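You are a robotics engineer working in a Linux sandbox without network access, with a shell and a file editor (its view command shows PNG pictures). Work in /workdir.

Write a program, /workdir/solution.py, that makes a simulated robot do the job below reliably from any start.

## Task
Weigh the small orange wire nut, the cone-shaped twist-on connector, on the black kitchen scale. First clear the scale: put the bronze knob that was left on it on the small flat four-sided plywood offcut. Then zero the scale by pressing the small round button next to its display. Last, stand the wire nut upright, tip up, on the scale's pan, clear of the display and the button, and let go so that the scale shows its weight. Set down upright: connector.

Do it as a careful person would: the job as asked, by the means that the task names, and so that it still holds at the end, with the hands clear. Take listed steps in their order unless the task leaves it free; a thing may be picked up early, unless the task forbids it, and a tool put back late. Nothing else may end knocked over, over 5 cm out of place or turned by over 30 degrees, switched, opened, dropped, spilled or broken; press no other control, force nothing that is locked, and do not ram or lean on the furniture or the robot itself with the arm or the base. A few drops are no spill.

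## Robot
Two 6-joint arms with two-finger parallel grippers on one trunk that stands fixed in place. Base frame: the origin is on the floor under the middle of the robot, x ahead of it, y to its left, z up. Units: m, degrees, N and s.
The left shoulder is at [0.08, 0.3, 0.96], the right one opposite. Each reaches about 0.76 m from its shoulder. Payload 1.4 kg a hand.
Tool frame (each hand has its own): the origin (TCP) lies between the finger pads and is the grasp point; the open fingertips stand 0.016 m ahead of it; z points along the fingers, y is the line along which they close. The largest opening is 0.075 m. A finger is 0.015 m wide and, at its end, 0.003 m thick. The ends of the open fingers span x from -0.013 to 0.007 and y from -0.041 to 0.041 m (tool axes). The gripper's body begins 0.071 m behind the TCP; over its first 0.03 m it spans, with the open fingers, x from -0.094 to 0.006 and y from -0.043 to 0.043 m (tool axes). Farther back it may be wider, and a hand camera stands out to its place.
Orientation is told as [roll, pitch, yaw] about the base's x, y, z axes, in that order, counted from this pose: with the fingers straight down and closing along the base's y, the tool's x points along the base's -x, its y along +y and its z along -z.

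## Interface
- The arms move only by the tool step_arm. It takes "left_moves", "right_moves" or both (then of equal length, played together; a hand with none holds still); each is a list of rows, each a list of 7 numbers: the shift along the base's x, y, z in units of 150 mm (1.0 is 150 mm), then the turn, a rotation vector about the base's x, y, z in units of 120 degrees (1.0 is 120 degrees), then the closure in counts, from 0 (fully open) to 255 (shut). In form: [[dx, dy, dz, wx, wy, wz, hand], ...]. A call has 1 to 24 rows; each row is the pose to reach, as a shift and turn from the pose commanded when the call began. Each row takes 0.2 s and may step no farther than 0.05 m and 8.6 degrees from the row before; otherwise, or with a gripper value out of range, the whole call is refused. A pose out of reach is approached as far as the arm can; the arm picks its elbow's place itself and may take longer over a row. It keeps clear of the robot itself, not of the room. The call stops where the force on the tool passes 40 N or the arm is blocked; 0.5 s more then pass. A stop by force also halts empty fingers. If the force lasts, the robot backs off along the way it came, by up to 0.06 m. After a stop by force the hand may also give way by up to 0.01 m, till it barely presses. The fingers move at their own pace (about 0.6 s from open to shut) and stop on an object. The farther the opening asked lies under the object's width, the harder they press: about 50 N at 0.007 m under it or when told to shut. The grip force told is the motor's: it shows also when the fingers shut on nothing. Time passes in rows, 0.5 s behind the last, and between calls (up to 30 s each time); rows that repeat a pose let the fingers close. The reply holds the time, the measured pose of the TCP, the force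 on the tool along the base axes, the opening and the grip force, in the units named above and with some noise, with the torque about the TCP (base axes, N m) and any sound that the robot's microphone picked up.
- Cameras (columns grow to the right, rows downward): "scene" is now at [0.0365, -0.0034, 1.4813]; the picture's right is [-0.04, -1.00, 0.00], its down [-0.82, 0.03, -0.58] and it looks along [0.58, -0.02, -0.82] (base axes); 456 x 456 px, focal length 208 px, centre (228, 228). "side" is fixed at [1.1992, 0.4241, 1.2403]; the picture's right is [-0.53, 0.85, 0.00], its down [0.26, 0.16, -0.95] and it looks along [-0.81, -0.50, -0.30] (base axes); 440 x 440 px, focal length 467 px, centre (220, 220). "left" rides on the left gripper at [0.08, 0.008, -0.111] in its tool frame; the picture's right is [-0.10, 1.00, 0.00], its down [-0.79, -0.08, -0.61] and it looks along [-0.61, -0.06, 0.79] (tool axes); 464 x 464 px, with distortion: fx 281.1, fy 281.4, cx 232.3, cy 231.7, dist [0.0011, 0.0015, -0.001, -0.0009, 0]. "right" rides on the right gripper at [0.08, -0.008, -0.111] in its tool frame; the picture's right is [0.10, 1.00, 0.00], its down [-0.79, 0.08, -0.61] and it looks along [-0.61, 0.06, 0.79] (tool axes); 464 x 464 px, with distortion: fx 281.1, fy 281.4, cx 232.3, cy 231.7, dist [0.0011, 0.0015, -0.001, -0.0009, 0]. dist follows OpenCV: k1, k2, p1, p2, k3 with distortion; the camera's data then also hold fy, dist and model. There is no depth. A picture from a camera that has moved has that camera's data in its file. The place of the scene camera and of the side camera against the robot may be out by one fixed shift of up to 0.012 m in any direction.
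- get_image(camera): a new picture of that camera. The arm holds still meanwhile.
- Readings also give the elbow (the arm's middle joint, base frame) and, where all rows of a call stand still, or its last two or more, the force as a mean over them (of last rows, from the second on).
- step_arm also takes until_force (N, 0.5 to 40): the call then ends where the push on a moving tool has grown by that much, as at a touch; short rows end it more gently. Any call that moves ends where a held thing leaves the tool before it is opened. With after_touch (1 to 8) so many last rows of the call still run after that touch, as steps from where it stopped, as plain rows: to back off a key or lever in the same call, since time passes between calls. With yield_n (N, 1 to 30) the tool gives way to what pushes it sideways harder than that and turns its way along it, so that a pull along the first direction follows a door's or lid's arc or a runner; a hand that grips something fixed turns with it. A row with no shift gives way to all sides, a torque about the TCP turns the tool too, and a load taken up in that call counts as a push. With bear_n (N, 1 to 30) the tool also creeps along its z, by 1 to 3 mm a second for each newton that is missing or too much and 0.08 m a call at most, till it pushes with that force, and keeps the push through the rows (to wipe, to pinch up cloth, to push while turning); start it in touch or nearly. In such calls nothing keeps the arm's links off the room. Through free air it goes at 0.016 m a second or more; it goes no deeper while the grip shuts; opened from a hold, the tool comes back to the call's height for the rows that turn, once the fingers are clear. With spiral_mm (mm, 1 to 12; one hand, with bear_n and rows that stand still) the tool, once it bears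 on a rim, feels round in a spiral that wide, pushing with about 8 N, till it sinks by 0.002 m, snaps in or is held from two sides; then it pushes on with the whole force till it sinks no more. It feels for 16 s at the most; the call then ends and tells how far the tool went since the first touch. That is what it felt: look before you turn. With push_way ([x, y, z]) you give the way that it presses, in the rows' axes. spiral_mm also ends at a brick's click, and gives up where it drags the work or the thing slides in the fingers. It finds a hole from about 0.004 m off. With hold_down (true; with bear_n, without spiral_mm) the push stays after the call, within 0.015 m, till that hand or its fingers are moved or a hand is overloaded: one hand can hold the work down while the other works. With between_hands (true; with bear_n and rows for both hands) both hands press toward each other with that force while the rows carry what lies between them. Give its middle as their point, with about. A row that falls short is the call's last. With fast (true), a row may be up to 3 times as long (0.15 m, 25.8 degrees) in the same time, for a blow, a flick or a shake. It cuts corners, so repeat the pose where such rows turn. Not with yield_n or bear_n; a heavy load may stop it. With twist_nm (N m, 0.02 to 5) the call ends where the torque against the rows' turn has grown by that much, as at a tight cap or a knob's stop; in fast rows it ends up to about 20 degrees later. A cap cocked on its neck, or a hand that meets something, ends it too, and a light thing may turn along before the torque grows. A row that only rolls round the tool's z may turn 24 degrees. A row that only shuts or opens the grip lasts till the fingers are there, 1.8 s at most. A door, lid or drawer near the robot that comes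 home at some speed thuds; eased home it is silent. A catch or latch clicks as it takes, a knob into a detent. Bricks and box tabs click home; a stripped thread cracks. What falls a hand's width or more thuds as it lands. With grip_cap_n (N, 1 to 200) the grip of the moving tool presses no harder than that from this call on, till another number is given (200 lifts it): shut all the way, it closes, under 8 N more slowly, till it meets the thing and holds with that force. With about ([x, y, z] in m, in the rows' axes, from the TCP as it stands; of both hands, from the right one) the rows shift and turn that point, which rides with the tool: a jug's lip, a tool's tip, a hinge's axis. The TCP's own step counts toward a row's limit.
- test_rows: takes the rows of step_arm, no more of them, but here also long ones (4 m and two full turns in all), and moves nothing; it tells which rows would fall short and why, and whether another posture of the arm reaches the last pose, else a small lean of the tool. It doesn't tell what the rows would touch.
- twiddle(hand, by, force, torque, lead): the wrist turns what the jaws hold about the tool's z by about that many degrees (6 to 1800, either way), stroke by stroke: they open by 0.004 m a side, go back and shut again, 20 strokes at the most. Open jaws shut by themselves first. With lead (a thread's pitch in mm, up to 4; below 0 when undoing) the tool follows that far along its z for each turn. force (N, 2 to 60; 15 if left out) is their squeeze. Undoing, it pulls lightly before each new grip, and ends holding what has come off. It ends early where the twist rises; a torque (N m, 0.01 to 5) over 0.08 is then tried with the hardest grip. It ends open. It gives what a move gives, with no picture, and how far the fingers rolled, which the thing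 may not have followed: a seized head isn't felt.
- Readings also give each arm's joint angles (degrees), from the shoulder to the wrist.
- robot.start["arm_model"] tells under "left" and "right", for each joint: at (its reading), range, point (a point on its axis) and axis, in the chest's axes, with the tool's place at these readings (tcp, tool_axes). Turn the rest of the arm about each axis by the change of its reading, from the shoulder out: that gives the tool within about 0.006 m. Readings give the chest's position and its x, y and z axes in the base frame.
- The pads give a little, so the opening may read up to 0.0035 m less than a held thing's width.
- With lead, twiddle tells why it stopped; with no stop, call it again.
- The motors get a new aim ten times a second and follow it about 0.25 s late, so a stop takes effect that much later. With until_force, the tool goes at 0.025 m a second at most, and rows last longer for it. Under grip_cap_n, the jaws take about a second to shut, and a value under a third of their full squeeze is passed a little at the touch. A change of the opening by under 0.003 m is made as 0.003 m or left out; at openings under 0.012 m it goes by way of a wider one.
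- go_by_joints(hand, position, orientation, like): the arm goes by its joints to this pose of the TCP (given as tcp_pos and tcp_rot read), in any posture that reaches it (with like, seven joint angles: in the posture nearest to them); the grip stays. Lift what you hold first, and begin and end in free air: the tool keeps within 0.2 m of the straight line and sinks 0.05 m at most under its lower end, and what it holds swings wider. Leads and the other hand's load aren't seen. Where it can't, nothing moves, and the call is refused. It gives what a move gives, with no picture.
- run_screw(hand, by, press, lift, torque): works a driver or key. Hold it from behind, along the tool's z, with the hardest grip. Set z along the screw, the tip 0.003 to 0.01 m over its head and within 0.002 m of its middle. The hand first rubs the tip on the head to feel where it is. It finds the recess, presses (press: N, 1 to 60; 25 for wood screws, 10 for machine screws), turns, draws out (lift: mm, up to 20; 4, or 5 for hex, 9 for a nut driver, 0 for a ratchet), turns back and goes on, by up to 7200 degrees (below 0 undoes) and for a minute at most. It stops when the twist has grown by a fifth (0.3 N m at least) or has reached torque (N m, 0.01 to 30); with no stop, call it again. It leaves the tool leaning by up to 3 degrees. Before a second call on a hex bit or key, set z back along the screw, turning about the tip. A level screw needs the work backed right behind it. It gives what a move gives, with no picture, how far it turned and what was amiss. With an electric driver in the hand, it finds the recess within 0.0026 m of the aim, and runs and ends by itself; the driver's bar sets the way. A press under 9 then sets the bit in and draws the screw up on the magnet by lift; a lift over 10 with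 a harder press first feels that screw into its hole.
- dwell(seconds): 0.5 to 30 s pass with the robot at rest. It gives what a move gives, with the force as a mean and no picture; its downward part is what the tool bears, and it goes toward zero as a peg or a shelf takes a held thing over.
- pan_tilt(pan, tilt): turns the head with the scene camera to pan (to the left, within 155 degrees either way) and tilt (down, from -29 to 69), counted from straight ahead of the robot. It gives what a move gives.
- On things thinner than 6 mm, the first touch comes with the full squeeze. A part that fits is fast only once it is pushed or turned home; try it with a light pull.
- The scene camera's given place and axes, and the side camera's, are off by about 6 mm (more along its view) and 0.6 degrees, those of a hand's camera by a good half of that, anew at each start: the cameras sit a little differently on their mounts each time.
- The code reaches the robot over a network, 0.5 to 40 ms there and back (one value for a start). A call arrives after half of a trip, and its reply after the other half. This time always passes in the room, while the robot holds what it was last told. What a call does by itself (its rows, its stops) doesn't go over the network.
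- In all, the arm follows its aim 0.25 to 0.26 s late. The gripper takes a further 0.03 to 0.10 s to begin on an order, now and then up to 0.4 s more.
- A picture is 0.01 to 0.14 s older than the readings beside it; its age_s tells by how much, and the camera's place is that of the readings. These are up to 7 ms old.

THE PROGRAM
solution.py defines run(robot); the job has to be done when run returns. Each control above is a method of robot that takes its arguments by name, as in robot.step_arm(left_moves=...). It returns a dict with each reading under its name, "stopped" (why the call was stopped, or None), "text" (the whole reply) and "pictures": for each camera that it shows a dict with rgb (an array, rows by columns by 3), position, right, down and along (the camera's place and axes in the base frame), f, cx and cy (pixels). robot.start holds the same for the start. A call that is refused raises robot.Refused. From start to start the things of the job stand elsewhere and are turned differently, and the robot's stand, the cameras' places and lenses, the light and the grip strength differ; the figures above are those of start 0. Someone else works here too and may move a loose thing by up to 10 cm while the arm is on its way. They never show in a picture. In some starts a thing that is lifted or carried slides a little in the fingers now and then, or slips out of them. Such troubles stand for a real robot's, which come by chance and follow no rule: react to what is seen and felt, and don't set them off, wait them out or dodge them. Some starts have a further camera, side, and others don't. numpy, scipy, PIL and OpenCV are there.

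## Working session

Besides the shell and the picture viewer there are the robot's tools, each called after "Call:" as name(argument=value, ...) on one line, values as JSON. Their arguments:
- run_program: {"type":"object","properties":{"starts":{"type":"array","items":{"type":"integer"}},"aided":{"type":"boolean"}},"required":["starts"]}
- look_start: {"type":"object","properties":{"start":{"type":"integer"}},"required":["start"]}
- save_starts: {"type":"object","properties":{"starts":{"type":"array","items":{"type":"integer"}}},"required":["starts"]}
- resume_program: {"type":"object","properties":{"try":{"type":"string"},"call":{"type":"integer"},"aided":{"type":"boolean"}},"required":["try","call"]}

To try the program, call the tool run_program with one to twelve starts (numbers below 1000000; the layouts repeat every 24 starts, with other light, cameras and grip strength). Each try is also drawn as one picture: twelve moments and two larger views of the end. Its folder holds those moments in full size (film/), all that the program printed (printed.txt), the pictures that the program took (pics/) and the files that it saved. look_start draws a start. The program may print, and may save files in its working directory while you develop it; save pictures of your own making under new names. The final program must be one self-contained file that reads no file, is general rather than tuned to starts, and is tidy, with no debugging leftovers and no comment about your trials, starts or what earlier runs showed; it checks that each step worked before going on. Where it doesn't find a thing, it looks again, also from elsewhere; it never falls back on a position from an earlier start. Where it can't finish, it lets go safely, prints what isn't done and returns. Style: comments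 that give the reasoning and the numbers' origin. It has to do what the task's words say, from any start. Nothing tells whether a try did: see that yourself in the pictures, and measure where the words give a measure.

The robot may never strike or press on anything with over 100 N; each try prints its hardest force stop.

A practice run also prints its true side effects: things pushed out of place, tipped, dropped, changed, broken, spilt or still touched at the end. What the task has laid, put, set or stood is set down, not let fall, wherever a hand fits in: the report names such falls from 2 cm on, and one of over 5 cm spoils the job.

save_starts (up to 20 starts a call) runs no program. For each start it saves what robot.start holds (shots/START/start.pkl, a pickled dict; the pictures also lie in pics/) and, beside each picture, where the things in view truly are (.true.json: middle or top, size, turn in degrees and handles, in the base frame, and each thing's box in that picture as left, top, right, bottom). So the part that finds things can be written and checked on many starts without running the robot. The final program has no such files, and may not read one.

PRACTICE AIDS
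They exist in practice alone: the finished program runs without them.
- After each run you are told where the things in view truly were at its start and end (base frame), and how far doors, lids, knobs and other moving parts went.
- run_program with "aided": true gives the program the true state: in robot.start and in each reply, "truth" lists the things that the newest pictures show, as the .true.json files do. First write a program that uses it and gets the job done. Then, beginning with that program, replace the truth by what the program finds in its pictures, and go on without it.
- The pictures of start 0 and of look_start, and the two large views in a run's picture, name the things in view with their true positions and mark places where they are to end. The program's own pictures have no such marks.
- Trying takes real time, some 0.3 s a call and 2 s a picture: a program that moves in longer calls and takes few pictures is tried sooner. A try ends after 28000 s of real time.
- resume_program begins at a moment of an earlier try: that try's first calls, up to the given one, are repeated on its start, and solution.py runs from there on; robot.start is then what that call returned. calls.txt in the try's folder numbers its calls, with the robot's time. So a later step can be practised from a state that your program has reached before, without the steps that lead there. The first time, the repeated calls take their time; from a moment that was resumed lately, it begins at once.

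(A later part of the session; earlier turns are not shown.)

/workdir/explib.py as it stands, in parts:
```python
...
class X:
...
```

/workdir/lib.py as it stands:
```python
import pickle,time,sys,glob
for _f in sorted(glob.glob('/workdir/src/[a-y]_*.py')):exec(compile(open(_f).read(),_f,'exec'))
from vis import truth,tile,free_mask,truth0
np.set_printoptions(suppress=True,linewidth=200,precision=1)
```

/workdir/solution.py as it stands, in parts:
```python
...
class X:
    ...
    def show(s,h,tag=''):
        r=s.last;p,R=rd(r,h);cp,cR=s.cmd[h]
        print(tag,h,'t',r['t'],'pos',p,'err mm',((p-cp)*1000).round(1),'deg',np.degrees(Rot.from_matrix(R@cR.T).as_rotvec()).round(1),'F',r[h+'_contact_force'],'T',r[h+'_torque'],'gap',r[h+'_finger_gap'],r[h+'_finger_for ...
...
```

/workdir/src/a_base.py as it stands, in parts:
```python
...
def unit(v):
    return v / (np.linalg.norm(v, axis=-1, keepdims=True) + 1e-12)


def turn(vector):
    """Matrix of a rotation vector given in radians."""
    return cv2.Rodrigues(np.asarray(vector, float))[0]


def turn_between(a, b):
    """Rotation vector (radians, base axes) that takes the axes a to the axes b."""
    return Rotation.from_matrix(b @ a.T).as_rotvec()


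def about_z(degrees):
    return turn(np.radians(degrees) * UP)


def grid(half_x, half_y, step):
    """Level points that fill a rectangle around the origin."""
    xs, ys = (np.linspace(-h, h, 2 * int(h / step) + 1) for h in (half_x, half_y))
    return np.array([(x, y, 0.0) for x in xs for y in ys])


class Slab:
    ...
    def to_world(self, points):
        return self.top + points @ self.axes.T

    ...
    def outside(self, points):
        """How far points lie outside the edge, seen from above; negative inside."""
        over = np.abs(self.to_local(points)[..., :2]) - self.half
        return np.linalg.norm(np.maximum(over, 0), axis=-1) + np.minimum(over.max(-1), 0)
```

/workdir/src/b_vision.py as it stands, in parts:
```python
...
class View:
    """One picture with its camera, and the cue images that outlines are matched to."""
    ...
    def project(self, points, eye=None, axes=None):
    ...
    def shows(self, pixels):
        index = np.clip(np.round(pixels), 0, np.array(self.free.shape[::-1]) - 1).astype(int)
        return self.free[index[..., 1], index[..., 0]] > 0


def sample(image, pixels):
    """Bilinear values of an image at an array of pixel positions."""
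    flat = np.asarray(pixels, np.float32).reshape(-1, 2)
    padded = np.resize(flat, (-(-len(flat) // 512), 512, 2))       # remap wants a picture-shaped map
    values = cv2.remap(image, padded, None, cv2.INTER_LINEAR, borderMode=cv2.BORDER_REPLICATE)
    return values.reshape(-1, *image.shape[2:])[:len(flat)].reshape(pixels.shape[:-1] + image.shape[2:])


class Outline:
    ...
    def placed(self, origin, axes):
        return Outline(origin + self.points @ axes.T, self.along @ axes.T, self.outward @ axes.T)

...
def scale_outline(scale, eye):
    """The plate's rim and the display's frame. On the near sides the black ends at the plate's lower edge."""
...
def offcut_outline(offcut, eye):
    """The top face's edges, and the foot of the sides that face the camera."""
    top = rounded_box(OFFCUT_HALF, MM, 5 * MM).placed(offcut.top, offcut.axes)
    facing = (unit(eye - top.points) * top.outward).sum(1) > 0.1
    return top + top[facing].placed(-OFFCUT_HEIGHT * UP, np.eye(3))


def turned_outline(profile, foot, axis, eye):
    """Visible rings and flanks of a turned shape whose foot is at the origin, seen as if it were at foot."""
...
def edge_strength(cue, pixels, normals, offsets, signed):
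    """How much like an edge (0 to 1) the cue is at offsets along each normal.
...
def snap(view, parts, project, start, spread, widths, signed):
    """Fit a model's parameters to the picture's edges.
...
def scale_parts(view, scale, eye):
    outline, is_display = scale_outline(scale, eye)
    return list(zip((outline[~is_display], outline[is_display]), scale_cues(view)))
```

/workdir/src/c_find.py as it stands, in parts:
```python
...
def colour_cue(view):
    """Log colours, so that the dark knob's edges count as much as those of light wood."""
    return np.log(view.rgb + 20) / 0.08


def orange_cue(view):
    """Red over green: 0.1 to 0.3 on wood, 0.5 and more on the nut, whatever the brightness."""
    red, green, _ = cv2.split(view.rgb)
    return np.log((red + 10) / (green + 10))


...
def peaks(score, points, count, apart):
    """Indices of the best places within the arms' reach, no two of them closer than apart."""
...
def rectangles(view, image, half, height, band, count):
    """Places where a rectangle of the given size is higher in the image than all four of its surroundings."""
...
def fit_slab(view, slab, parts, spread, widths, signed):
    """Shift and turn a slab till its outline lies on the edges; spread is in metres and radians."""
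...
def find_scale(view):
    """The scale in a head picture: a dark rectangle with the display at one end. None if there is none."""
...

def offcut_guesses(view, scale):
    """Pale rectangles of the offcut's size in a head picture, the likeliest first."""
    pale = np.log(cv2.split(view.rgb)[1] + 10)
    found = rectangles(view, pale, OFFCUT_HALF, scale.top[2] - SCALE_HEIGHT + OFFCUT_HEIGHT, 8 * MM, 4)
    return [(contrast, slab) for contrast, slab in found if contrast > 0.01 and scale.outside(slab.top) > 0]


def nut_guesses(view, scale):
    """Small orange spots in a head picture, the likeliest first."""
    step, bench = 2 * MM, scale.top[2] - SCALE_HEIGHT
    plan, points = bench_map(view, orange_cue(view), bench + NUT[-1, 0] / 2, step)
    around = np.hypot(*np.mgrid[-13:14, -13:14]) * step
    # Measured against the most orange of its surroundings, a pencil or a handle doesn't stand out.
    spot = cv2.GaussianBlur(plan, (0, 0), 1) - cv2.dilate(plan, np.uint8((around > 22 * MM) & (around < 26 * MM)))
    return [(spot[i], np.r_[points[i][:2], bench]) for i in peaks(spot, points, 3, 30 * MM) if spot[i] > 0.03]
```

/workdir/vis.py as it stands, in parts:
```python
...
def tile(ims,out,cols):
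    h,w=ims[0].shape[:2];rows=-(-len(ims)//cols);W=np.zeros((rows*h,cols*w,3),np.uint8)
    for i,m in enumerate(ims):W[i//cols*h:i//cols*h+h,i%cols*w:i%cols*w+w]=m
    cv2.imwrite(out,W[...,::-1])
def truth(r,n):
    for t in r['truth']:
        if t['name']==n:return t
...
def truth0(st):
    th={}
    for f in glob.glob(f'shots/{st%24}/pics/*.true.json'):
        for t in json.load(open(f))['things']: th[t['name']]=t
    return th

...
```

```bash
cd /workdir && cat > t16.py <<'E'
from lib import *
S=[(st,pickle.load(open(f'shots/{st}/start.pkl','rb'))['pictures']['scene']) for st in range(40)]
S+=[(st,pickle.load(open(f'runs/004_start{st}/log.pkl','rb'))[0][2]['pictures']['scene']) for st in (0,3,7,13,18)]
G=[];B=[];keep=[]
for st,p in S:
    v=View(p);T=truth0(st);s=find_scale(v);keep.append((st,p,s.top,s.yaw))
    e=s.top-T['kitchen scale']['centre']-[0,0,.009]
    pale=np.log(v.rgb[...,1]+10);hit=0
    for c,o in rectangles(v,pale,OFFCUT_HALF,s.top[2],8*MM,8):
        o2,m,n=fit_slab(v,o,[(offcut_outline(o,v.eye),colour_cue(v)*2)],(.005,.005,.001,.1),(1,1,.7,.7),False)
        I=sample(np.log(v.rgb+10),v.project(o2.to_world(grid(*(OFFCUT_HALF-.008),.004))))
        d=np.linalg.norm((o2.top-e-T['plywood offcut']['centre'])[:2])*1e3
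        f=[st,c,m,I[:,1].std(),(I[:,0]-I[:,2]).mean(),(I[:,0]-I[:,1]).mean(),d]
        (G if d<15 else B).append(f);hit|=d<15
    if not hit:print('miss',st)
np.set_printoptions(precision=2)
G=np.array(G);B=np.array(B);print(np.percentile(G,[0,5,50,95,100],axis=0));print(np.percentile(B,[0,5,50,95,100],axis=0));print(B[(B[:,3]<.08)&(B[:,4]>.1)]);print(G[G[:,3]>.03])
pickle.dump(keep,open('scenes.pkl','wb'))
E
python t16.py
```

```text
miss 2
miss 14
miss 26
miss 38
[[ 0.    0.17  0.37  0.02  0.1   0.02  0.55]
 [ 1.    0.19  0.43  0.03  0.16  0.05  0.8 ]
 [18.    0.26  0.56  0.05  0.22  0.09  3.4 ]
 [36.    0.43  0.71  0.13  0.33  0.13  8.56]
 [39.    0.44  0.75  0.49  0.36  0.14 11.94]]
[[   0.      0.11    0.07    0.02   -0.17   -0.13   39.16]
 [   1.      0.13    0.16    0.07   -0.03   -0.01  126.32]
 [  18.      0.16    0.28    0.37    0.25    0.1   353.82]
 [  37.      0.25    0.37    0.61    0.51    0.2   874.09]
 [  39.      0.52    0.51    0.8     0.66    0.24 1128.93]]
[[   2.      0.14    0.21    0.07    0.45    0.19  230.68]
 [   2.      0.12    0.2     0.04    0.34    0.14  673.08]
 [   8.      0.17    0.31    0.06    0.36    0.16  471.35]
 [   8.      0.15    0.26    0.03    0.39    0.17  339.88]
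 [  11.      0.17    0.28    0.06    0.41    0.15   92.43]
 [  14.      0.18    0.26    0.05    0.3     0.1   117.09]
 [  15.      0.13    0.31    0.07    0.29    0.11  617.19]
 [  16.      0.17    0.28    0.05    0.38    0.13  107.78]
 [  17.      0.12    0.32    0.05    0.3     0.14  615.77]
 [  21.      0.12    0.3     0.07    0.42    0.16  651.59]
 [  26.      0.15    0.32    0.03    0.49    0.2   666.43]
 [  29.      0.15    0.25    0.06    0.44    0.17  480.86]
 [  31.      0.16    0.43    0.07    0.39    0.15  300.71]
 [  32.      0.16    0.29    0.07    0.41    0.19  476.74]
 [  36.      0.16    0.35    0.08    0.37    0.12  586.08]
 [   0.      0.52    0.31    0.06    0.31    0.13 1022.74]
 [   3.      0.2     0.3     0.02    0.28    0.11  852.98]
 [   7.      0.19    0.27    0.06    0.36    0.13  864.29]
 [  18.      0.3     0.15    0.03    0.43    0.19  531.48]
 [  18.      0.16    0.27    0.05    0.35    0.16  967.44]]
[[ 0.    0.38  0.57  0.05  0.19  0.07  1.81]
 [ 1.    0.24  0.51  0.07  0.22  0.08  5.93]
 [ 3.    0.26  0.53  0.05  0.17  0.07  4.29]
 [ 4.    0.43  0.63  0.05  0.21  0.08  5.79]
 [ 5.    0.17  0.55  0.07  0.26  0.13  3.4 ]
 [ 6.    0.19  0.38  0.13  0.22  0.09  0.55]
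 [ 9.    0.22  0.58  0.04  0.24  0.09  1.46]
 [10.    0.43  0.71  0.07  0.34  0.14  2.6 ]
 [11.    0.27  0.62  0.04  0.2   0.07  2.47]
 [12.    0.21  0.54  0.03  0.19  0.08  4.12]
 [13.    0.42  0.75  0.06  0.23  0.1   4.98]
 [15.    0.19  0.58  0.05  0.17  0.05  1.14]
 [16.    0.36  0.58  0.06  0.21  0.07  5.96]
 [18.    0.25  0.54  0.03  0.21  0.1   1.78]
 [19.    0.21  0.5   0.05  0.11  0.02  3.07]
 [20.    0.36  0.6   0.09  0.25  0.09  0.73]
 [22.    0.19  0.43  0.03  0.2   0.07  9.95]
 [23.    0.2   0.37  0.49  0.1   0.04 11.94]
 [24.    0.25  0.59  0.04  0.22  0.09  4.59]
 [25.    0.33  0.47  0.09  0.25  0.1   3.82]
 [27.    0.31  0.51  0.05  0.23  0.08  4.84]
 [28.    0.42  0.61  0.05  0.22  0.09  3.91]
 [29.    0.21  0.67  0.05  0.33  0.12  5.3 ]
 [30.    0.32  0.43  0.16  0.36  0.13  1.  ]
 [31.    0.32  0.55  0.07  0.21  0.08  2.09]
 [32.    0.24  0.51  0.05  0.29  0.13  3.16]
 [33.    0.24  0.55  0.03  0.27  0.1   1.16]
 [34.    0.44  0.71  0.09  0.29  0.1   2.89]
 [35.    0.27  0.6   0.06  0.23  0.09  2.82]
 [36.    0.25  0.46  0.07  0.24  0.07  4.15]
 [37.    0.39  0.6   0.05  0.16  0.05  0.8 ]
 [ 0.    0.37  0.56  0.06  0.2   0.07  2.54]
 [ 3.    0.26  0.55  0.05  0.17  0.07  4.66]
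 [ 7.    0.32  0.49  0.06  0.21  0.07  8.56]
 [13.    0.41  0.75  0.06  0.26  0.11  3.76]
 [18.    0.23  0.56  0.03  0.21  0.1   2.12]]
```

```bash
cd /workdir && python - <<'E'
s=open('src/c_find.py').read()
a=s.index("def offcut_guesses");b=s.index("def nut_guesses")
s=s[:a]+'''def fit_offcut(view, rough, spread, widths):
    """The offcut fitted to the edges near a rough place, and how well it matches (0 to 1)."""
    outline = offcut_outline(rough, view.eye)
    offcut, match, seen = fit_slab(view, rough, [(outline, 2 * colour_cue(view))],
                                   (spread, spread, 2 * MM, 15 * spread), widths, False)
    return offcut, match * min(1, 2 * seen / len(outline.points))


def offcut_guesses(view, scale):
    """Pale, plain rectangles of the offcut's size in a head picture, the likeliest first."""
    pale, guesses = np.log(cv2.split(view.rgb)[1] + 10), []
    for contrast, rough in rectangles(view, pale, OFFCUT_HALF, scale.top[2] - SCALE_HEIGHT + OFFCUT_HEIGHT, 8 * MM, 8):
        offcut, match = fit_offcut(view, rough, 5 * MM, (1, 1, 0.7, 0.7))
        mottle = sample(pale, view.project(offcut.to_world(grid(*(OFFCUT_HALF - 8 * MM), 4 * MM)))).std()
        if scale.outside(offcut.top) > 0:
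            guesses.append((match + 0.5 * min(contrast, 0.3) - max(0, mottle - 0.08), offcut))
    return [offcut for score, offcut in sorted(guesses, key=lambda guess: -guess[0]) if score > 0.4]


'''+s[b:]
s=s.replace('''    return [(spot[i], np.r_[points[i][:2], bench]) for i in peaks(spot, points, 3, 30 * MM) if spot[i] > 0.03]
''','''    return [np.r_[points[i][:2], bench] for i in peaks(spot, points, 3, 30 * MM) if spot[i] > 0.08]


def search_turned(view, profile, axis, feet, cue):
    """Among many places for a turned shape's foot, the best one of each 4 cm cell, the best first."""
    found, cells = [], np.round(feet[:, :2] / 0.04).astype(int)
    for cell in np.unique(cells, axis=0):
        places = feet[(cells == cell).all(1)]
        outline = turned_outline(profile, places.mean(0), axis, view.eye)[::2]
        normals = outline.placed(places.mean(0), np.eye(3)).normals(view.project)
        pixels = view.project(places[:, None] + outline.points)
        likeness = edge_strength(cue, pixels, normals, np.zeros(1), False)[1][..., 0]
        score = (likeness * view.shows(pixels)).mean(1)
        found.append((score.max(), places[score.argmax()]))
    return [foot for score, foot in sorted(found, key=lambda item: -item[0])]


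def fit_turned(view, profile, axis, foot, spread, cue):
    """A turned shape's foot fitted to the edges near a rough place, and how well it matches (0 to 1)."""
    outline = turned_outline(profile, foot, axis, view.eye).placed(foot, np.eye(3))
    shift, _, match, seen = snap(view, [(outline, cue)], lambda points, x: view.project(points + x), np.zeros(3),
                                 np.diag(spread) ** 2, (2, 1.5, 1, 1, 1, 0.8), False)
    return foot + shift, match * min(1, 2.5 * seen / len(outline.points))


def track_turned(view, profile, axis, foot, reach, cue):
    """The same, after a search across the line of sight; the distance then comes from the apparent size."""
    sight = unit(foot - view.eye)
    side = unit(np.cross(UP, sight))
    across = grid(reach, 0.7 * reach, 0.8 * MM) @ np.array([side, np.cross(sight, side), sight])
    rough = search_turned(view, profile, axis, foot + across, 1.5 * cv2.GaussianBlur(cue, (0, 0), 1))
    return max((fit_turned(view, profile, axis, place, (4 * MM, 4 * MM, 3 * MM), cue) for place in rough[:3]),
               key=lambda fit: fit[1])
''')
open('src/c_find.py','w').write(s)
E
cat > src/d_arm.py <<'E'
# ---------------------------------------------------------------- one arm

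FINGERS_DOWN = np.diag([-1.0, 1.0, -1.0])       # the tool's axes at roll, pitch and yaw 0
FULL_GAP = 75 * MM
# One finger's corners in tool axes, with y counted outward from its pad: a wedge, measured in the hand picture.
FINGER = np.array([(7, 0, 16), (7, 3, 16), (-4, 0, 16), (7, 6, -10), (7, 21, -50), (7, 0, -70), (-45, 0, -50)]) * MM
FINGER_APEX = np.array([6.5, 39, 15.5]) * MM    # the open finger's outermost point, as its camera sees it
# How far each joint trails its aim (degrees), measured with slow sweeps to and fro.
FRICTION = np.array([0.2, 0.75, 0.3, 0.25, 0.3, 0.3])
# What the readings may be off by: an offset of each joint (radians) and a shift of the shoulder, which
# last, and a wobble of the tool (backlash, flex), which changes with each move.
LASTING = np.r_[np.radians([1.5, 1.5, 1.5, 2, 2, 2]), 12 * MM, 12 * MM, 12 * MM]
WOBBLE = np.r_[1.5 * MM, 2.5 * MM, 2 * MM, np.radians([0.4, 0.3, 0.4])]


class Arm:
    """Moves one hand. Poses are true ones, in the scale's world; self.error turns them into readings."""

    def __init__(self, robot, side):
        self.robot, self.side, self.sign = robot, side, 1 if side == "left" else -1
        model = robot.start["arm_model"][side]
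        chest = np.array(robot.start["chest position"])
        self.used = [i for i, axis in enumerate(model["axis"]) if np.linalg.norm(axis) > 0.5]
        self.rest = np.array(model["at"], float)[self.used]
        self.limits = np.array(model["range"], float)[self.used].T + [[3], [-3]]
        self.pivots = np.array(model["point"])[self.used] + chest
        self.hinges = unit(np.array(model["axis"], float)[self.used])
        self.rest_pose = np.array(model["tcp"]) + chest, Rotation.from_matrix(np.array(model["tool_axes"]).T).as_matrix()
        self.error, self.doubt = np.zeros(15), np.diag(np.r_[LASTING, WOBBLE]) ** 2
        # The camera as the manual gives it: tipped by 37.8 degrees toward the fingers, 5.6 degrees askew.
        self.lens = np.array([80.4, 8 * self.sign, -110.5]) * MM
        self.lens_axes = about_z(5.6 * self.sign) @ turn([0, np.radians(-37.8), 0]) @ about_z(90)
        self.lens_true = self.lens
        self.aim, self.aim_joints, self.closure = None, None, 0
        self.absorb(robot.start)

    # -- kinematics

    def forward(self, joints):
        """Position and axes of the tool at these joint angles, and the Jacobian (per radian)."""
        axes, shift, pivots, hinges = np.eye(3), np.zeros(3), [], []
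        for pivot, hinge, angle in zip(self.pivots, self.hinges, np.radians(joints - self.rest)):
            pivots.append(axes @ pivot + shift)
            hinges.append(axes @ hinge)
            axes = axes @ turn(hinge * angle)
            shift = pivots[-1] - axes @ pivot
        position = axes @ self.rest_pose[0] + shift
        return position, axes @ self.rest_pose[1], np.c_[np.cross(hinges, position - np.array(pivots)), hinges].T

    def inverse(self, position, axes, joints, offset=0.0):
        """Joint angles within their limits for which joints + offset give this pose, and the miss in metres."""
        lever = np.array([1, 1, 1, 0.1, 0.1, 0.1])      # a radian counts as 0.1 m
        for _ in range(40):
            here, here_axes, jacobian = self.forward(joints + offset)
            miss, jacobian = np.r_[position - here, turn_between(here_axes, axes)] * lever, jacobian * lever[:, None]
            if np.linalg.norm(miss) < 0.03 * MM:
                break
            step = np.degrees(jacobian.T @ np.linalg.solve(jacobian @ jacobian.T + 2e-5 * np.eye(6), miss))
            joints = np.clip(joints + step / max(1, np.abs(step).max() / 15), *self.limits)
        return joints, np.linalg.norm(miss)

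    def joints_for(self, position, axes, seed=None):
        """Joint readings at which the tool truly has this pose, and the miss."""
        return self.inverse(position - self.error[6:9] - self.error[9:12], turn(-self.error[12:]) @ axes,
                            self.rest if seed is None else seed, np.degrees(self.error[:6]))

    def pose(self):
        position, axes, _ = self.forward(self.joints + np.degrees(self.error[:6]))
        return position + self.error[6:9] + self.error[9:12], turn(self.error[12:]) @ axes

    def facing(self, point, pitch, roll=0.0, swing=0.0):
        """Tool axes that point away from the shoulder toward a point, pitched up from straight down."""
        dx, dy = (point - self.pivots[0])[:2]
        heading = np.degrees(np.arctan2(dy, dx)) + swing
        return about_z(heading) @ turn([0, -np.radians(pitch), 0]) @ FINGERS_DOWN @ about_z(roll)

    # -- moving

    def absorb(self, reply):
        """Take over the readings. The TCP is given more finely than the joints, so they are solved from it."""
        position = np.array(reply[self.side + "_tcp_pos"], float)
        axes = Rotation.from_euler("xyz", reply[self.side + "_tcp_rot"], degrees=True).as_matrix() @ FINGERS_DOWN
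        self.joints = self.inverse(position, axes, np.array(reply[self.side + "_joint angles"], float)[self.used])[0]
        self.gap = reply[self.side + "_finger_gap"]
        self.reply = reply

    def anchor(self, joints):
        """Go by the joints, which also makes the commanded pose known; rows only count from it."""
        position, axes, _ = self.forward(joints)
        like = np.zeros(7)
        like[self.used] = joints
        angles = Rotation.from_matrix(axes @ FINGERS_DOWN).as_euler("xyz", degrees=True)
        self.absorb(self.robot.go_by_joints(hand=self.side, position=position.tolist(), orientation=angles.tolist(),
                                            like=like.tolist()))
        self.aim, self.aim_joints = (position, axes), joints

    def play(self, path, **options):
        """Command a list of joint angles as rows. Returns False if the robot cut the call short."""
        poses = [self.aim]
        for joints in path:
            position, axes = self.forward(joints)[:2]
            shift, spin = position - poses[-1][0], turn_between(poses[-1][1], axes)
            parts = int(max(np.linalg.norm(shift) / 0.045, np.degrees(np.linalg.norm(spin)) / 8)) + 1
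            poses += [(position - shift * i / parts, turn(-spin * i / parts) @ axes) for i in range(parts)[::-1]]
        for first in range(1, len(poses), 24):
            chunk = poses[first:first + 24]
            rows = [[*((position - self.aim[0]) / 0.15).tolist(),
                     *(np.degrees(turn_between(self.aim[1], axes)) / 120).tolist(), self.closure]
                    for position, axes in chunk]
            self.absorb(self.robot.step_arm(**{self.side + "_moves": rows}, **options))
            self.aim = chunk[-1]
            if self.reply["stopped"]:
                self.anchor(self.joints)
                return False
        self.aim_joints = path[-1]
        return True

    def move(self, position, axes, step=0.02):
        """Go straight to a pose, step metres a row, with each joint aimed ahead by its friction."""
        start, start_axes = self.pose()
        shift, spin = position - start, turn_between(start_axes, axes)
        count = int(max(np.linalg.norm(shift) / step, np.linalg.norm(spin) / (5 * step))) + 1
        joints, lead, path = self.joints, self.aim_joints - self.joints, []
        if count > 2:
            lead = np.clip(lead, -1.3 * FRICTION, 1.3 * FRICTION)
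        for share in np.arange(1, count + 1) / count:
            following = self.joints_for(start + share * shift, turn(share * spin) @ start_axes, joints)[0]
            way = np.sign(following - joints) * (np.abs(following - joints) > 0.03)
            lead = np.where(way == 0, lead, way * np.maximum(way * lead, 0.85 * FRICTION))
            joints = following
            path.append(joints + lead)
        return self.play(path + path[-1:])

    def reach(self, position, axes, step=0.02, within=1.5 * MM, tries=6):
        """Move, and correct till the readings are there. A joint that sticks is aimed farther each time."""
        for _ in range(tries):
            if not self.move(position, axes, step):
                return False
            if np.linalg.norm(self.pose()[0] - position) < within:
                break
        return True

    def grip(self, gap, force=20):
        self.closure = int(round(255 * (1 - gap / FULL_GAP)))
        self.play([self.aim_joints] * 4, grip_cap_n=force)

    # -- seeing

    def calibrate_lens(self, shot):
        """The camera sits some millimetres off its mount; the two open fingertips in its picture tell by how much."""
        view = View(shot)
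        warm = view.rgb[..., 0] - 0.6 * view.rgb[..., 2]
        apexes = FINGER_APEX * np.array([[1, -1, 1], [1, 1, 1]])
        rays = []
        for column, row in np.round(view.project(apexes, self.lens, self.lens_axes)).astype(int):
            patch = warm[row - 35:row + 65, column - 32:column + 32]
            dark = cv2.resize(patch, None, fx=4, fy=4, interpolation=cv2.INTER_CUBIC) < (
                np.percentile(patch, 5) + np.median(patch[:20])) / 2
            labels = ndimage.label(dark)[0]
            rows, columns = np.nonzero(labels == np.bincount(labels[-1], dark[-1]).argmax())
            tip = (columns[rows < rows.min() + 8].mean() + 0.5) / 4 - 0.5, rows.min() / 4 - 0.5
            rays.append(self.lens_axes @ view.rays(np.add(tip, (column - 32, row - 35)))[0])
        lengths = np.linalg.lstsq(np.c_[-rays[0], rays[1]], apexes[1] - apexes[0], rcond=None)[0]
        lens = np.mean(apexes - lengths[:, None] * rays, axis=0)
        if np.linalg.norm(lens - self.lens) < 20 * MM:
            self.lens_true = lens

    def fingers(self, gap):
        """The corners of both fingers in tool axes."""
        return [(FINGER + [0, gap / 2, 0]) * [1, sign, 1] for sign in (1, -1)]

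    def place_camera(self, view):
        position, axes = self.pose()
        view.eye, view.axes = position + axes @ self.lens_true, axes @ self.lens_axes

    def look(self, scale, lost=False):
        """A hand picture, with the arm's error brought up to date from the scale's outline in it."""
        view = View(self.robot.get_image(camera=self.side)["pictures"][self.side])
        read_axes = view.axes @ self.lens_axes.T
        self.joints = self.inverse(view.eye - read_axes @ self.lens, read_axes, self.joints)[0]
        hidden = np.zeros_like(view.free)
        for corners in self.fingers(self.gap):
            pixels = np.round(view.project(corners, self.lens_true, self.lens_axes)).astype(np.int32)
            cv2.fillConvexPoly(hidden, cv2.convexHull(pixels), 1)
        hidden[int(view.centre[1] + 0.3 * view.focal[1]):] = 1     # the gripper's body
        view.free[cv2.dilate(hidden, np.ones((9, 9), np.uint8)) > 0] = 0

        fade = np.r_[np.ones(9), np.full(6, 0.7)]
        self.error = self.error * fade
        self.doubt = self.doubt * np.outer(fade, fade) + np.diag(np.r_[0.02 * LASTING, 0.7 * WOBBLE]) ** 2
        self.place_camera(view)
        position, _, jacobian = self.forward(self.joints + np.degrees(self.error[:6]))
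        effect = np.c_[jacobian, np.eye(6, 3), np.eye(6)]           # of the errors on the tool's pose ...
        effect[:3] += np.cross(effect[3:].T, view.eye - position).T  # ... and so on the camera's
        spread = effect @ self.doubt @ effect.T
        change, remaining, view.match, view.seen = fit_camera(view, scale, spread, lost)
        if view.match > 0.35 and view.seen > 15:
            gain = self.doubt @ effect.T @ np.linalg.inv(spread)
            self.error = self.error + gain @ change
            self.doubt = self.doubt - gain @ (spread - remaining) @ gain.T
            self.place_camera(view)
        return view


E
cat >> src/c_find.py <<'E'

def fit_camera(view, scale, spread, lost):
    """The shift and turn of a hand camera that lays the scale's outline on the picture.

    If lost, the camera may be too far off for the nearest edges to be the right ones, so the
    fit begins from the best of many poses drawn from the spread.
    """
    def project(points, x):
        return view.project(points, view.eye + x[:3], turn(x[3:]) @ view.axes)

    parts, starts, widths = scale_parts(view, scale, view.eye), [np.zeros(6)], (6, 5, 4, 3, 2, 2, 1.5, 1, 1, 1)
    if lost:
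        tries = np.random.default_rng(0).multivariate_normal(np.zeros(6), spread, 3000)
        score = np.zeros(len(tries))
        for outline, cue in parts:
            outline, cue = outline[::2], cv2.GaussianBlur(cue, (0, 0), 3)
            pixels, apart = np.array([project(outline.points, x) for x in tries]), 7 * outline.normals(view.project)
            rise = sample(cue, pixels + apart) - sample(cue, pixels - apart)
            score += (np.clip(rise, -4, 4) * view.shows(pixels)).sum(1)
        starts, widths = tries[np.argsort(-score)[:10]], (10, 8) + widths
    return max((snap(view, parts, project, start, spread, widths, True) for start in starts),
               key=lambda fit: fit[2] * fit[3])


E
cat > t17.py <<'E'
from lib import *
class R: pass
ims=[];A={'left':[],'right':[]}
for st in range(40):
    r=R();r.start=pickle.load(open(f'shots/{st}/start.pkl','rb'))
    for h in('left','right'):
        a=Arm(r,h);a.calibrate_lens(r.start['pictures'][h]);A[h].append((a.lens_true-a.lens)*1e3)
        v=View(r.start['pictures'][h]);p,ax=a.pose()
        if st<2:print(np.degrees(turn_between(ax@a.lens_axes,v.axes)),(p+ax@a.lens-v.eye)*1e3)
        if st in(0,5):
            im=v.rgb.astype(np.uint8)
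            for c in a.fingers(.075):
                px=np.round(v.project(c,a.lens_true,a.lens_axes)).astype(np.int32);cv2.polylines(im,[cv2.convexHull(px)],True,(0,255,0))
            ims.append(im[::-1,::-1])
for h in A:X=np.array(A[h]);print(X.mean(0),X.std(0),X.min(0),X.max(0),(abs(X).sum(1)==0).sum())
tile(ims,'v/m.png',4)
E
python t17.py
```

```text
[-0.  0.  0.] [-0.5  0.2  0. ]
[0. 0. 0.] [2.  0.9 0.3]
[-0.  -0.   0.1] [-0.3  0.5 -0.2]
[-0.1  0.   0.1] [ 1.2  0.6 -0. ]
[ 0.4 -0.1 -0.2] [2.9 2.1 3.4] [-9.2 -4.7 -7.8] [5.9 7.  7.8] 0
[-0.4  0.1  1.4] [3.2 2.5 3.5] [-7.5 -6.6 -5.1] [ 7.   5.3 14.1] 0
```

View /workdir/v/m.png

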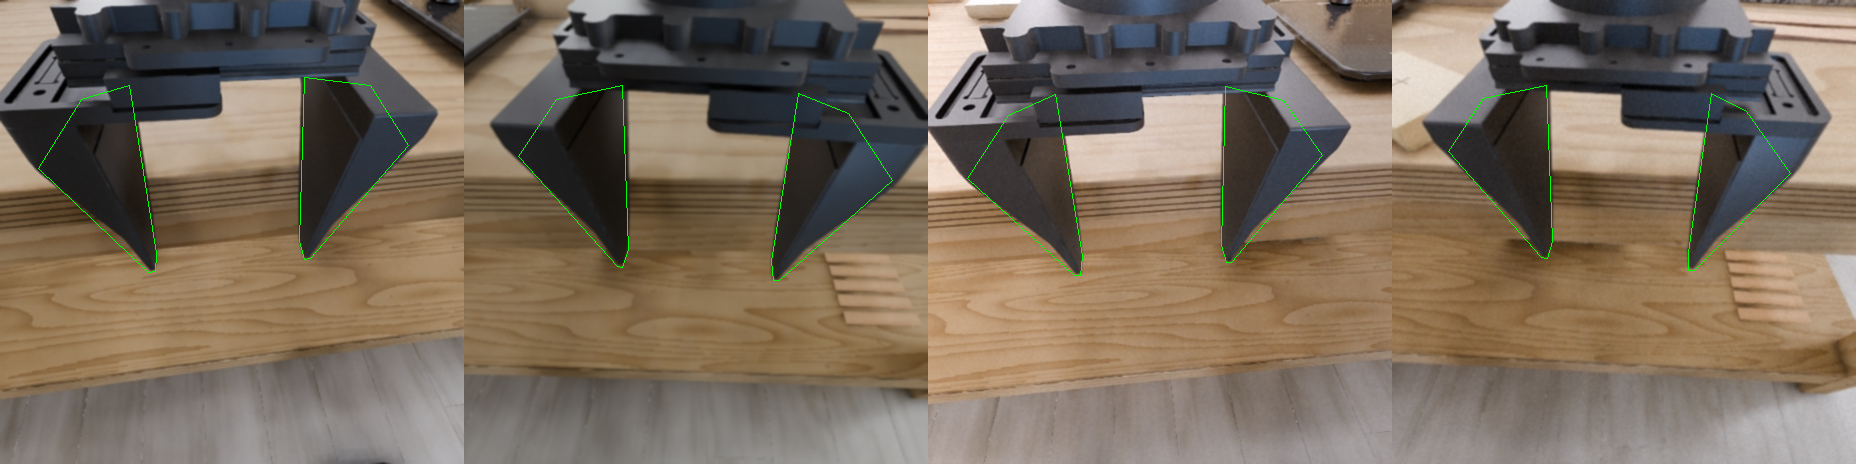

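```bash
cd /workdir && sed -i 's/(7, 6, -10), (7, 21, -50), (7, 0, -70)/(7, 6, -10), (7, 27, -65), (7, 0, -70)/' src/d_arm.py && cat > dev.py <<'E'


# ======================= development only =======================
import pickle as _pk, time as _tm
np.set_printoptions(suppress=True,linewidth=220,precision=1)
_LOG=[];_F=open('dev.txt','w')
def log(*a): print(*a,file=_F,flush=True)
class _Spy:
    def __init__(s,r): s._r=r;s.start=r.start;s.Refused=r.Refused;s.n=0;s.truth={}
    def __getattr__(s,name):
        f=getattr(s._r,name)
        def g(**k):
            r=f(**k);s.n+=1
            for t in r.get('truth') or []: s.truth[t['name']]=t
            snd=[l for l in r['text'].split('\n') if any(w in l.lower() for w in('sound','heard','short','reach','microph','left the','slip'))]
            if r.get('stopped') or snd: log('  !! call',s.n,name,r.get('stopped'),snd)
            if name=='get_image':_LOG.append(dict(n=s.n,cam=k['camera'],shot=r['pictures'][k['camera']],truth=r.get('truth'),marks=[]))
            return r
        return g
_look=Arm.look
def _look2(s,scale,lost=False):
    v=_look(s,scale,lost);p,a=s.pose();pr,ar,_=s.forward(s.joints)
    _LOG[-1].update(eye=v.eye,axes=v.axes,free=np.packbits(v.free),tool=(p,a),gap=s.gap,scale=(scale.top,scale.yaw))
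    _LOG[-1]['marks'].append(v.project(scale_outline(scale,v.eye)[0].points))
    log('look',s.robot.n,s.side,'tcp',p*1e3,'corr',(p-pr)*1e3,np.degrees(turn_between(ar,a)),'m %.2f n %d'%(v.match,v.seen),'gap %.1f'%(s.gap*1e3))
    return v
Arm.look=_look2
_reach=Arm.reach
def _reach2(s,p,a,*x,**k):
    n=s.robot.n;r=_reach(s,p,a,*x,**k);q,b=s.pose()
    log('reach',s.robot.n,s.side,p*1e3,'calls',s.robot.n-n,'err',(q-p)*1e3,np.degrees(turn_between(a,b)),'q',s.joints,'F',s.reply[s.side+'_contact_force'],'gap %.1f'%(s.gap*1e3));return r
Arm.reach=_reach2
def mark(view,profile,foot,axis=UP,tag=''):
    _LOG[-1]['marks'].append(view.project(foot+turned_outline(profile,foot,axis,view.eye).points))
_run=run
def run(robot):
    t=_tm.time()
    try: _run(_Spy(robot))
    finally: _pk.dump(_LOG,open('log.pkl','wb'));log('cpu',_tm.process_time(),'wall',_tm.time()-t)
E
cat > exp1.py <<'E'
HOLD=np.array([0,0,6])*MM
def fits(arm,p,a,elbow=25):
    q,m=arm.joints_for(p,a);return m<.5*MM and q[2]>=elbow
def viewpoint(arm,t,back,up,least=30):
    for pitch in range(least,75,3):
        a=arm.facing(t,pitch);p=t-back*unit(a[:,2]*[1,1,0])+up*UP
        if fits(arm,p,a):return p,a
def pitch_for(arm,pts,least=35):
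    for pitch in range(least,70):
        if all(fits(arm,t-arm.facing(t,pitch)@HOLD,arm.facing(t,pitch),25) for t in pts):return pitch
def pick(arm,scale,prof,foot,h,pitch,cuef):
    for back,up in((.04,.035),(.012,.015),(0,0),(0,0)):
        a=arm.facing(foot,pitch);p=foot+h*UP-a@HOLD-back*unit(a[:,2]*[1,1,0])+up*UP
        arm.reach(p,a,step=.015,within=1.5*MM if back==0 else 4*MM)
        v=arm.look(scale);f,m=track_turned(v,prof,UP,foot,.012,cuef(v));mark(v,prof,f)
        p,a=arm.pose();log('  thing',f*1e3,'d',(f-foot)*1e3,'m %.2f'%m,'in tool',a.T@(f+h*UP-p)*1e3,'cam h',(v.eye-f)[2]*1e3)
        foot=f
    arm.grip(0);log('gap',arm.gap,arm.reply[arm.side+'_finger_force'])
    p,a=arm.pose();return foot,a.T@(foot-p)
def held(arm,scale,prof,off,cuef):
    v=arm.look(scale);p,a=arm.pose();f,m=track_turned(v,prof,UP,p+a@off,.008,cuef(v));mark(v,prof,f)
    log('  held',a.T@(f-p)*1e3,'was',off*1e3,'m %.2f'%m,'foot',f*1e3);return v,a.T@(f-p)
def carry(arm,scale,prof,foot,off,goal,pitch,cuef):
    z=scale.top[2]+.016
    a=arm.facing(foot,pitch);arm.reach(np.r_[foot[:2],z]-a@off,a,step=.008,within=3*MM)
    v,off=held(arm,scale,prof,off,cuef)
    n=int(np.linalg.norm(goal-foot)/.06)+1
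    for i in range(1,n+1):
        t=foot+(goal-foot)*i/n;a=arm.facing(t,pitch);arm.reach(np.r_[t[:2],z]-a@off,a,step=.012,within=5*MM)
    v,off=held(arm,scale,prof,off,cuef)
    arm.reach(goal-a@off+.004*UP,a,step=.006,within=2*MM)
    v,off=held(arm,scale,prof,off,cuef)
    arm.reach(goal-a@off-.002*UP,a,step=.004,tries=3)
    v,off=held(arm,scale,prof,off,cuef)
    arm.grip(.04)
    v=arm.look(scale);f,m=track_turned(v,prof,UP,goal,.01,cuef(v));mark(v,prof,f);log('  set',f*1e3,m)
    p,a=arm.pose();arm.reach(p-.06*a[:,2],a,within=.01)
    v=arm.look(scale);f,m=track_turned(v,prof,UP,goal,.01,cuef(v));mark(v,prof,f);log('  set',f*1e3,m)
def park(arm):
    p=np.array([.42,.47*arm.sign,1.05]);arm.reach(p,arm.facing(p,25),step=.035,within=1)
def run(robot):
    L,R=arms=Arm(robot,'left'),Arm(robot,'right')
    for a in arms:
        a.calibrate_lens(robot.start['pictures'][a.side]);p=a.pose()[0]+[-.01,0,.1]
        a.anchor(a.joints_for(p,a.facing(p,10))[0]);park(a);log('lens',(a.lens_true-a.lens)*1e3)
    robot.pan_tilt(pan=0,tilt=45)
    v=View(robot.get_image(camera='scene')['pictures']['scene'])
    scale=find_scale(v);offcut=offcut_guesses(v,scale)[0];nut=nut_guesses(v,scale)[0]
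    log('scale',scale.top*1e3,scale.yaw,'offcut',offcut.top*1e3,offcut.yaw,'nut',nut*1e3,'truth',robot.truth.get('kitchen scale'))
    R.reach(*viewpoint(R,scale.top,.16,.14),step=.03,within=.01);v=R.look(scale,True)
    cue=colour_cue(v)
    F=[fit_turned(v,KNOB,UP,f,(.005,.005,.002),cue) for f in search_turned(v,KNOB,UP,scale.to_world(grid(.1,.075,.002)),1.5*cv2.GaussianBlur(cue,(0,0),1))[:5]]
    knob,m=max(F,key=lambda f:f[1]);log('knob',knob*1e3,[round(f[1],2) for f in F]);mark(v,KNOB,knob)
    R.grip(.045)
    pitch=pitch_for(R,[knob+.045*UP,offcut.top+.045*UP]);log('pitch',pitch)
    knob,off=pick(R,scale,KNOB,knob,.027,pitch,colour_cue)
    carry(R,scale,KNOB,knob,off,offcut.top,pitch,colour_cue)
    # button
    B=scale.to_world(BUTTON_AT);TIP=np.array([5,0,16])*MM
    R.grip(0);pitch=pitch_for(R,[B+.06*UP],20);a=R.facing(B,pitch);log('pitch',pitch)
    for up in(.04,.015,.005):
        R.reach(B+up*UP-a@TIP,a,within=.002);v=R.look(scale)
    p0=B-a@TIP
    for d in(0,3,6,10,15,20,26):
        R.play([R.joints_for(p0-d*MM*UP,a,R.joints)[0]+[0,.75,0,0,0,0]]*2);log('press',d,(R.pose()[0]-p0)*1e3,R.reply['right_contact_force'],R.reply['text'].split('\n')[:2])
        if d in(3,10,26):R.look(scale)
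    R.reach(B+.05*UP-a@TIP-[.03,0,0],a,within=.01);R.look(scale);park(R)
    L.reach(*viewpoint(L,scale.top,.16,.14),step=.03,within=.01);v=L.look(scale,True)
    L.grip(.035)
    goal=scale.to_world(PAN_AT+[-.025,.025,0])
    pitch=pitch_for(L,[nut+.055*UP,goal+.04*UP]);log('pitch',pitch)
    oc=lambda v:orange_cue(v)/.06
    L.reach(*viewpoint(L,nut,.07,.09,pitch),within=.01);v=L.look(scale);f,m=track_turned(v,NUT,UP,nut,.025,oc(v));mark(v,NUT,f);log('nut',f*1e3,m)
    nut,off=pick(L,scale,NUT,f,.022,pitch,oc)
    carry(L,scale,NUT,nut,off,goal,pitch,oc)
    L.look(scale);park(L);robot.get_image(camera='scene')
E
cat > build.sh <<'E'
#!/bin/sh
# usage: build.sh [extra files]; always appends the dev logger
cd /workdir && cat src/[a-y]_*.py "$@" dev.py > solution.py && python -m py_compile solution.py
E
chmod +x build.sh && ./build.sh exp1.py
cat > show.py <<'E'
import sys,pickle,numpy as np,cv2
from vis import tile
# show.py rundir cols size [call numbers...]   (hand pictures upright, middle part)
L=pickle.load(open(sys.argv[1]+'/log.pkl','rb'));cols=int(sys.argv[2]);size=int(sys.argv[3]);want=[int(a) for a in sys.argv[4:] if a.isdigit()];full='full' in sys.argv;raw='raw' in sys.argv;zoom='zoom' in sys.argv
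ims=[]
for d in L:
    if want and d['n'] not in want:continue
    if not want and d['cam']=='scene':continue
    rgb=d['shot']['rgb'];hand=d['cam'] in('left','right')
    w=rgb.shape[0] if full or not hand else 150 if zoom else 300;c=np.array([232,(190 if zoom else 150) if hand and not full else 232]);s=size/w;g=-1 if hand else 1
    M=np.array([[g*s,0,size/2-g*s*c[0]],[0,g*s,size/2-g*s*c[1]]])
    im=cv2.warpAffine((255*(rgb/255.)**.8).astype(np.uint8),M,(size,size),flags=cv2.INTER_CUBIC)
    for k,m in enumerate([] if raw else d['marks']):
        for p in m@M[:,:2].T+M[:,2]:
            if abs(p).max()<3e3:cv2.circle(im,tuple(np.round(p).astype(int)),0,(0,255,0) if k==0 else (0,255,255),-1)
    cv2.putText(im,str(d['n']),(3,14),0,.5,(255,255,0));ims.append(im)
tile(ims,'/workdir/v/m.png',cols)
E
```

```text
(no output)
```

Call:
run_program(starts=[0], aided=true)

```text
start 0: the program ran to its end; ended at 133 s after 119 calls; force stops 0; side effects: none; picture: runs/006_start0/film.png
truly, at the start (base frame, m): bronze cabinet knob middle [0.658, 0.044, 0.911], turned 164.0 degrees; plywood offcut middle [0.658, -0.272, 0.889], turned 1.0 degrees; kitchen scale tare button middle [0.564, -0.055, 0.899], slid to -0.0 (shut 0.0, open 0.002); wire connector middle [0.701, 0.257, 0.892], turned 124.0 degrees; kitchen scale pan top [0.668, 0.0, 0.898], turned -90.0 degrees; shelf support clip middle [0.66, 0.26, 0.886], turned 90.0 degrees; kitchen scale middle [0.65, 0.0, 0.889], turned -90.0 degrees; cedar shim middle [0.71, -0.58, 0.883], turned 88.0 degrees; third hinge screw middle [0.83, 0.356, 0.912], slid to 0.0 (shut 0.0, open 0.014); cedar shim middle [0.76, -0.58, 0.883], turned 93.0 degrees
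truly, at the end (base frame, m): bronze cabinet knob middle [0.732, 0.037, 0.911], turned 179.0 degrees; plywood offcut middle [0.658, -0.272, 0.889], turned 1.0 degrees; kitchen scale tare button middle [0.564, -0.055, 0.899], slid to -0.0 (shut 0.0, open 0.002); wire connector middle [0.641, 0.029, 0.91], turned 103.0 degrees; kitchen scale pan top [0.668, 0.0, 0.898], turned -90.0 degrees; cedar shim middle [0.71, -0.58, 0.883], turned 88.0 degrees; shelf support clip middle [0.66, 0.26, 0.886], turned 90.0 degrees; cedar shim middle [0.76, -0.58, 0.883], turned 93.0 degrees; vise crank handle middle [0.401, -0.88, 0.959], turned to 0.0 degrees (shut 0.0, open 2880.0); vise sliding jaw middle [0.517, -0.88, 0.96], slid to 0.0 (shut 0.0, open 0.048); flat marking pencil middle [0.77, 0.632, 0.883], turned 98.0 degrees; third hinge screw middle [0.83, 0.356, 0.912], slid to 0.0 (shut 0.0, open 0.014)
truly, parts that move: kitchen scale tare button slides from 0 (shut) to 2 (open) mm: -0 at the start, -0 to 2 on the way, -0 at the end; third hinge screw slides from 0 (shut) to 14 (open) mm: 0 at the start, 0 to 0 on the way, 0 at the end; vise crank handle turns from 0 (shut) to 2880 (open) degrees: 0 at the start, 0 to 0 on the way, 0 at the end; first hinge screw slides from 0 (shut) to 14 (open) mm: 0 at the start, 0 to 0 on the way, 0 at the end; second hinge screw slides from 0 (shut) to 14 (open) mm: 0 at the start, 0 to 0 on the way, 0 at the end; fourth hinge screw slides from 0 (shut) to 14 (open) mm: 14 at the start, 14 to 14 on the way, 14 at the end; first dowel slides from 0 (shut) to 16 (open) mm: 0 at the start, 0 to 0 on the way, 0 at the end; vise sliding jaw slides from 0 (shut) to 48 (open) mm: 0 at the start, 0 to 0 on the way, 0 at the end
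```

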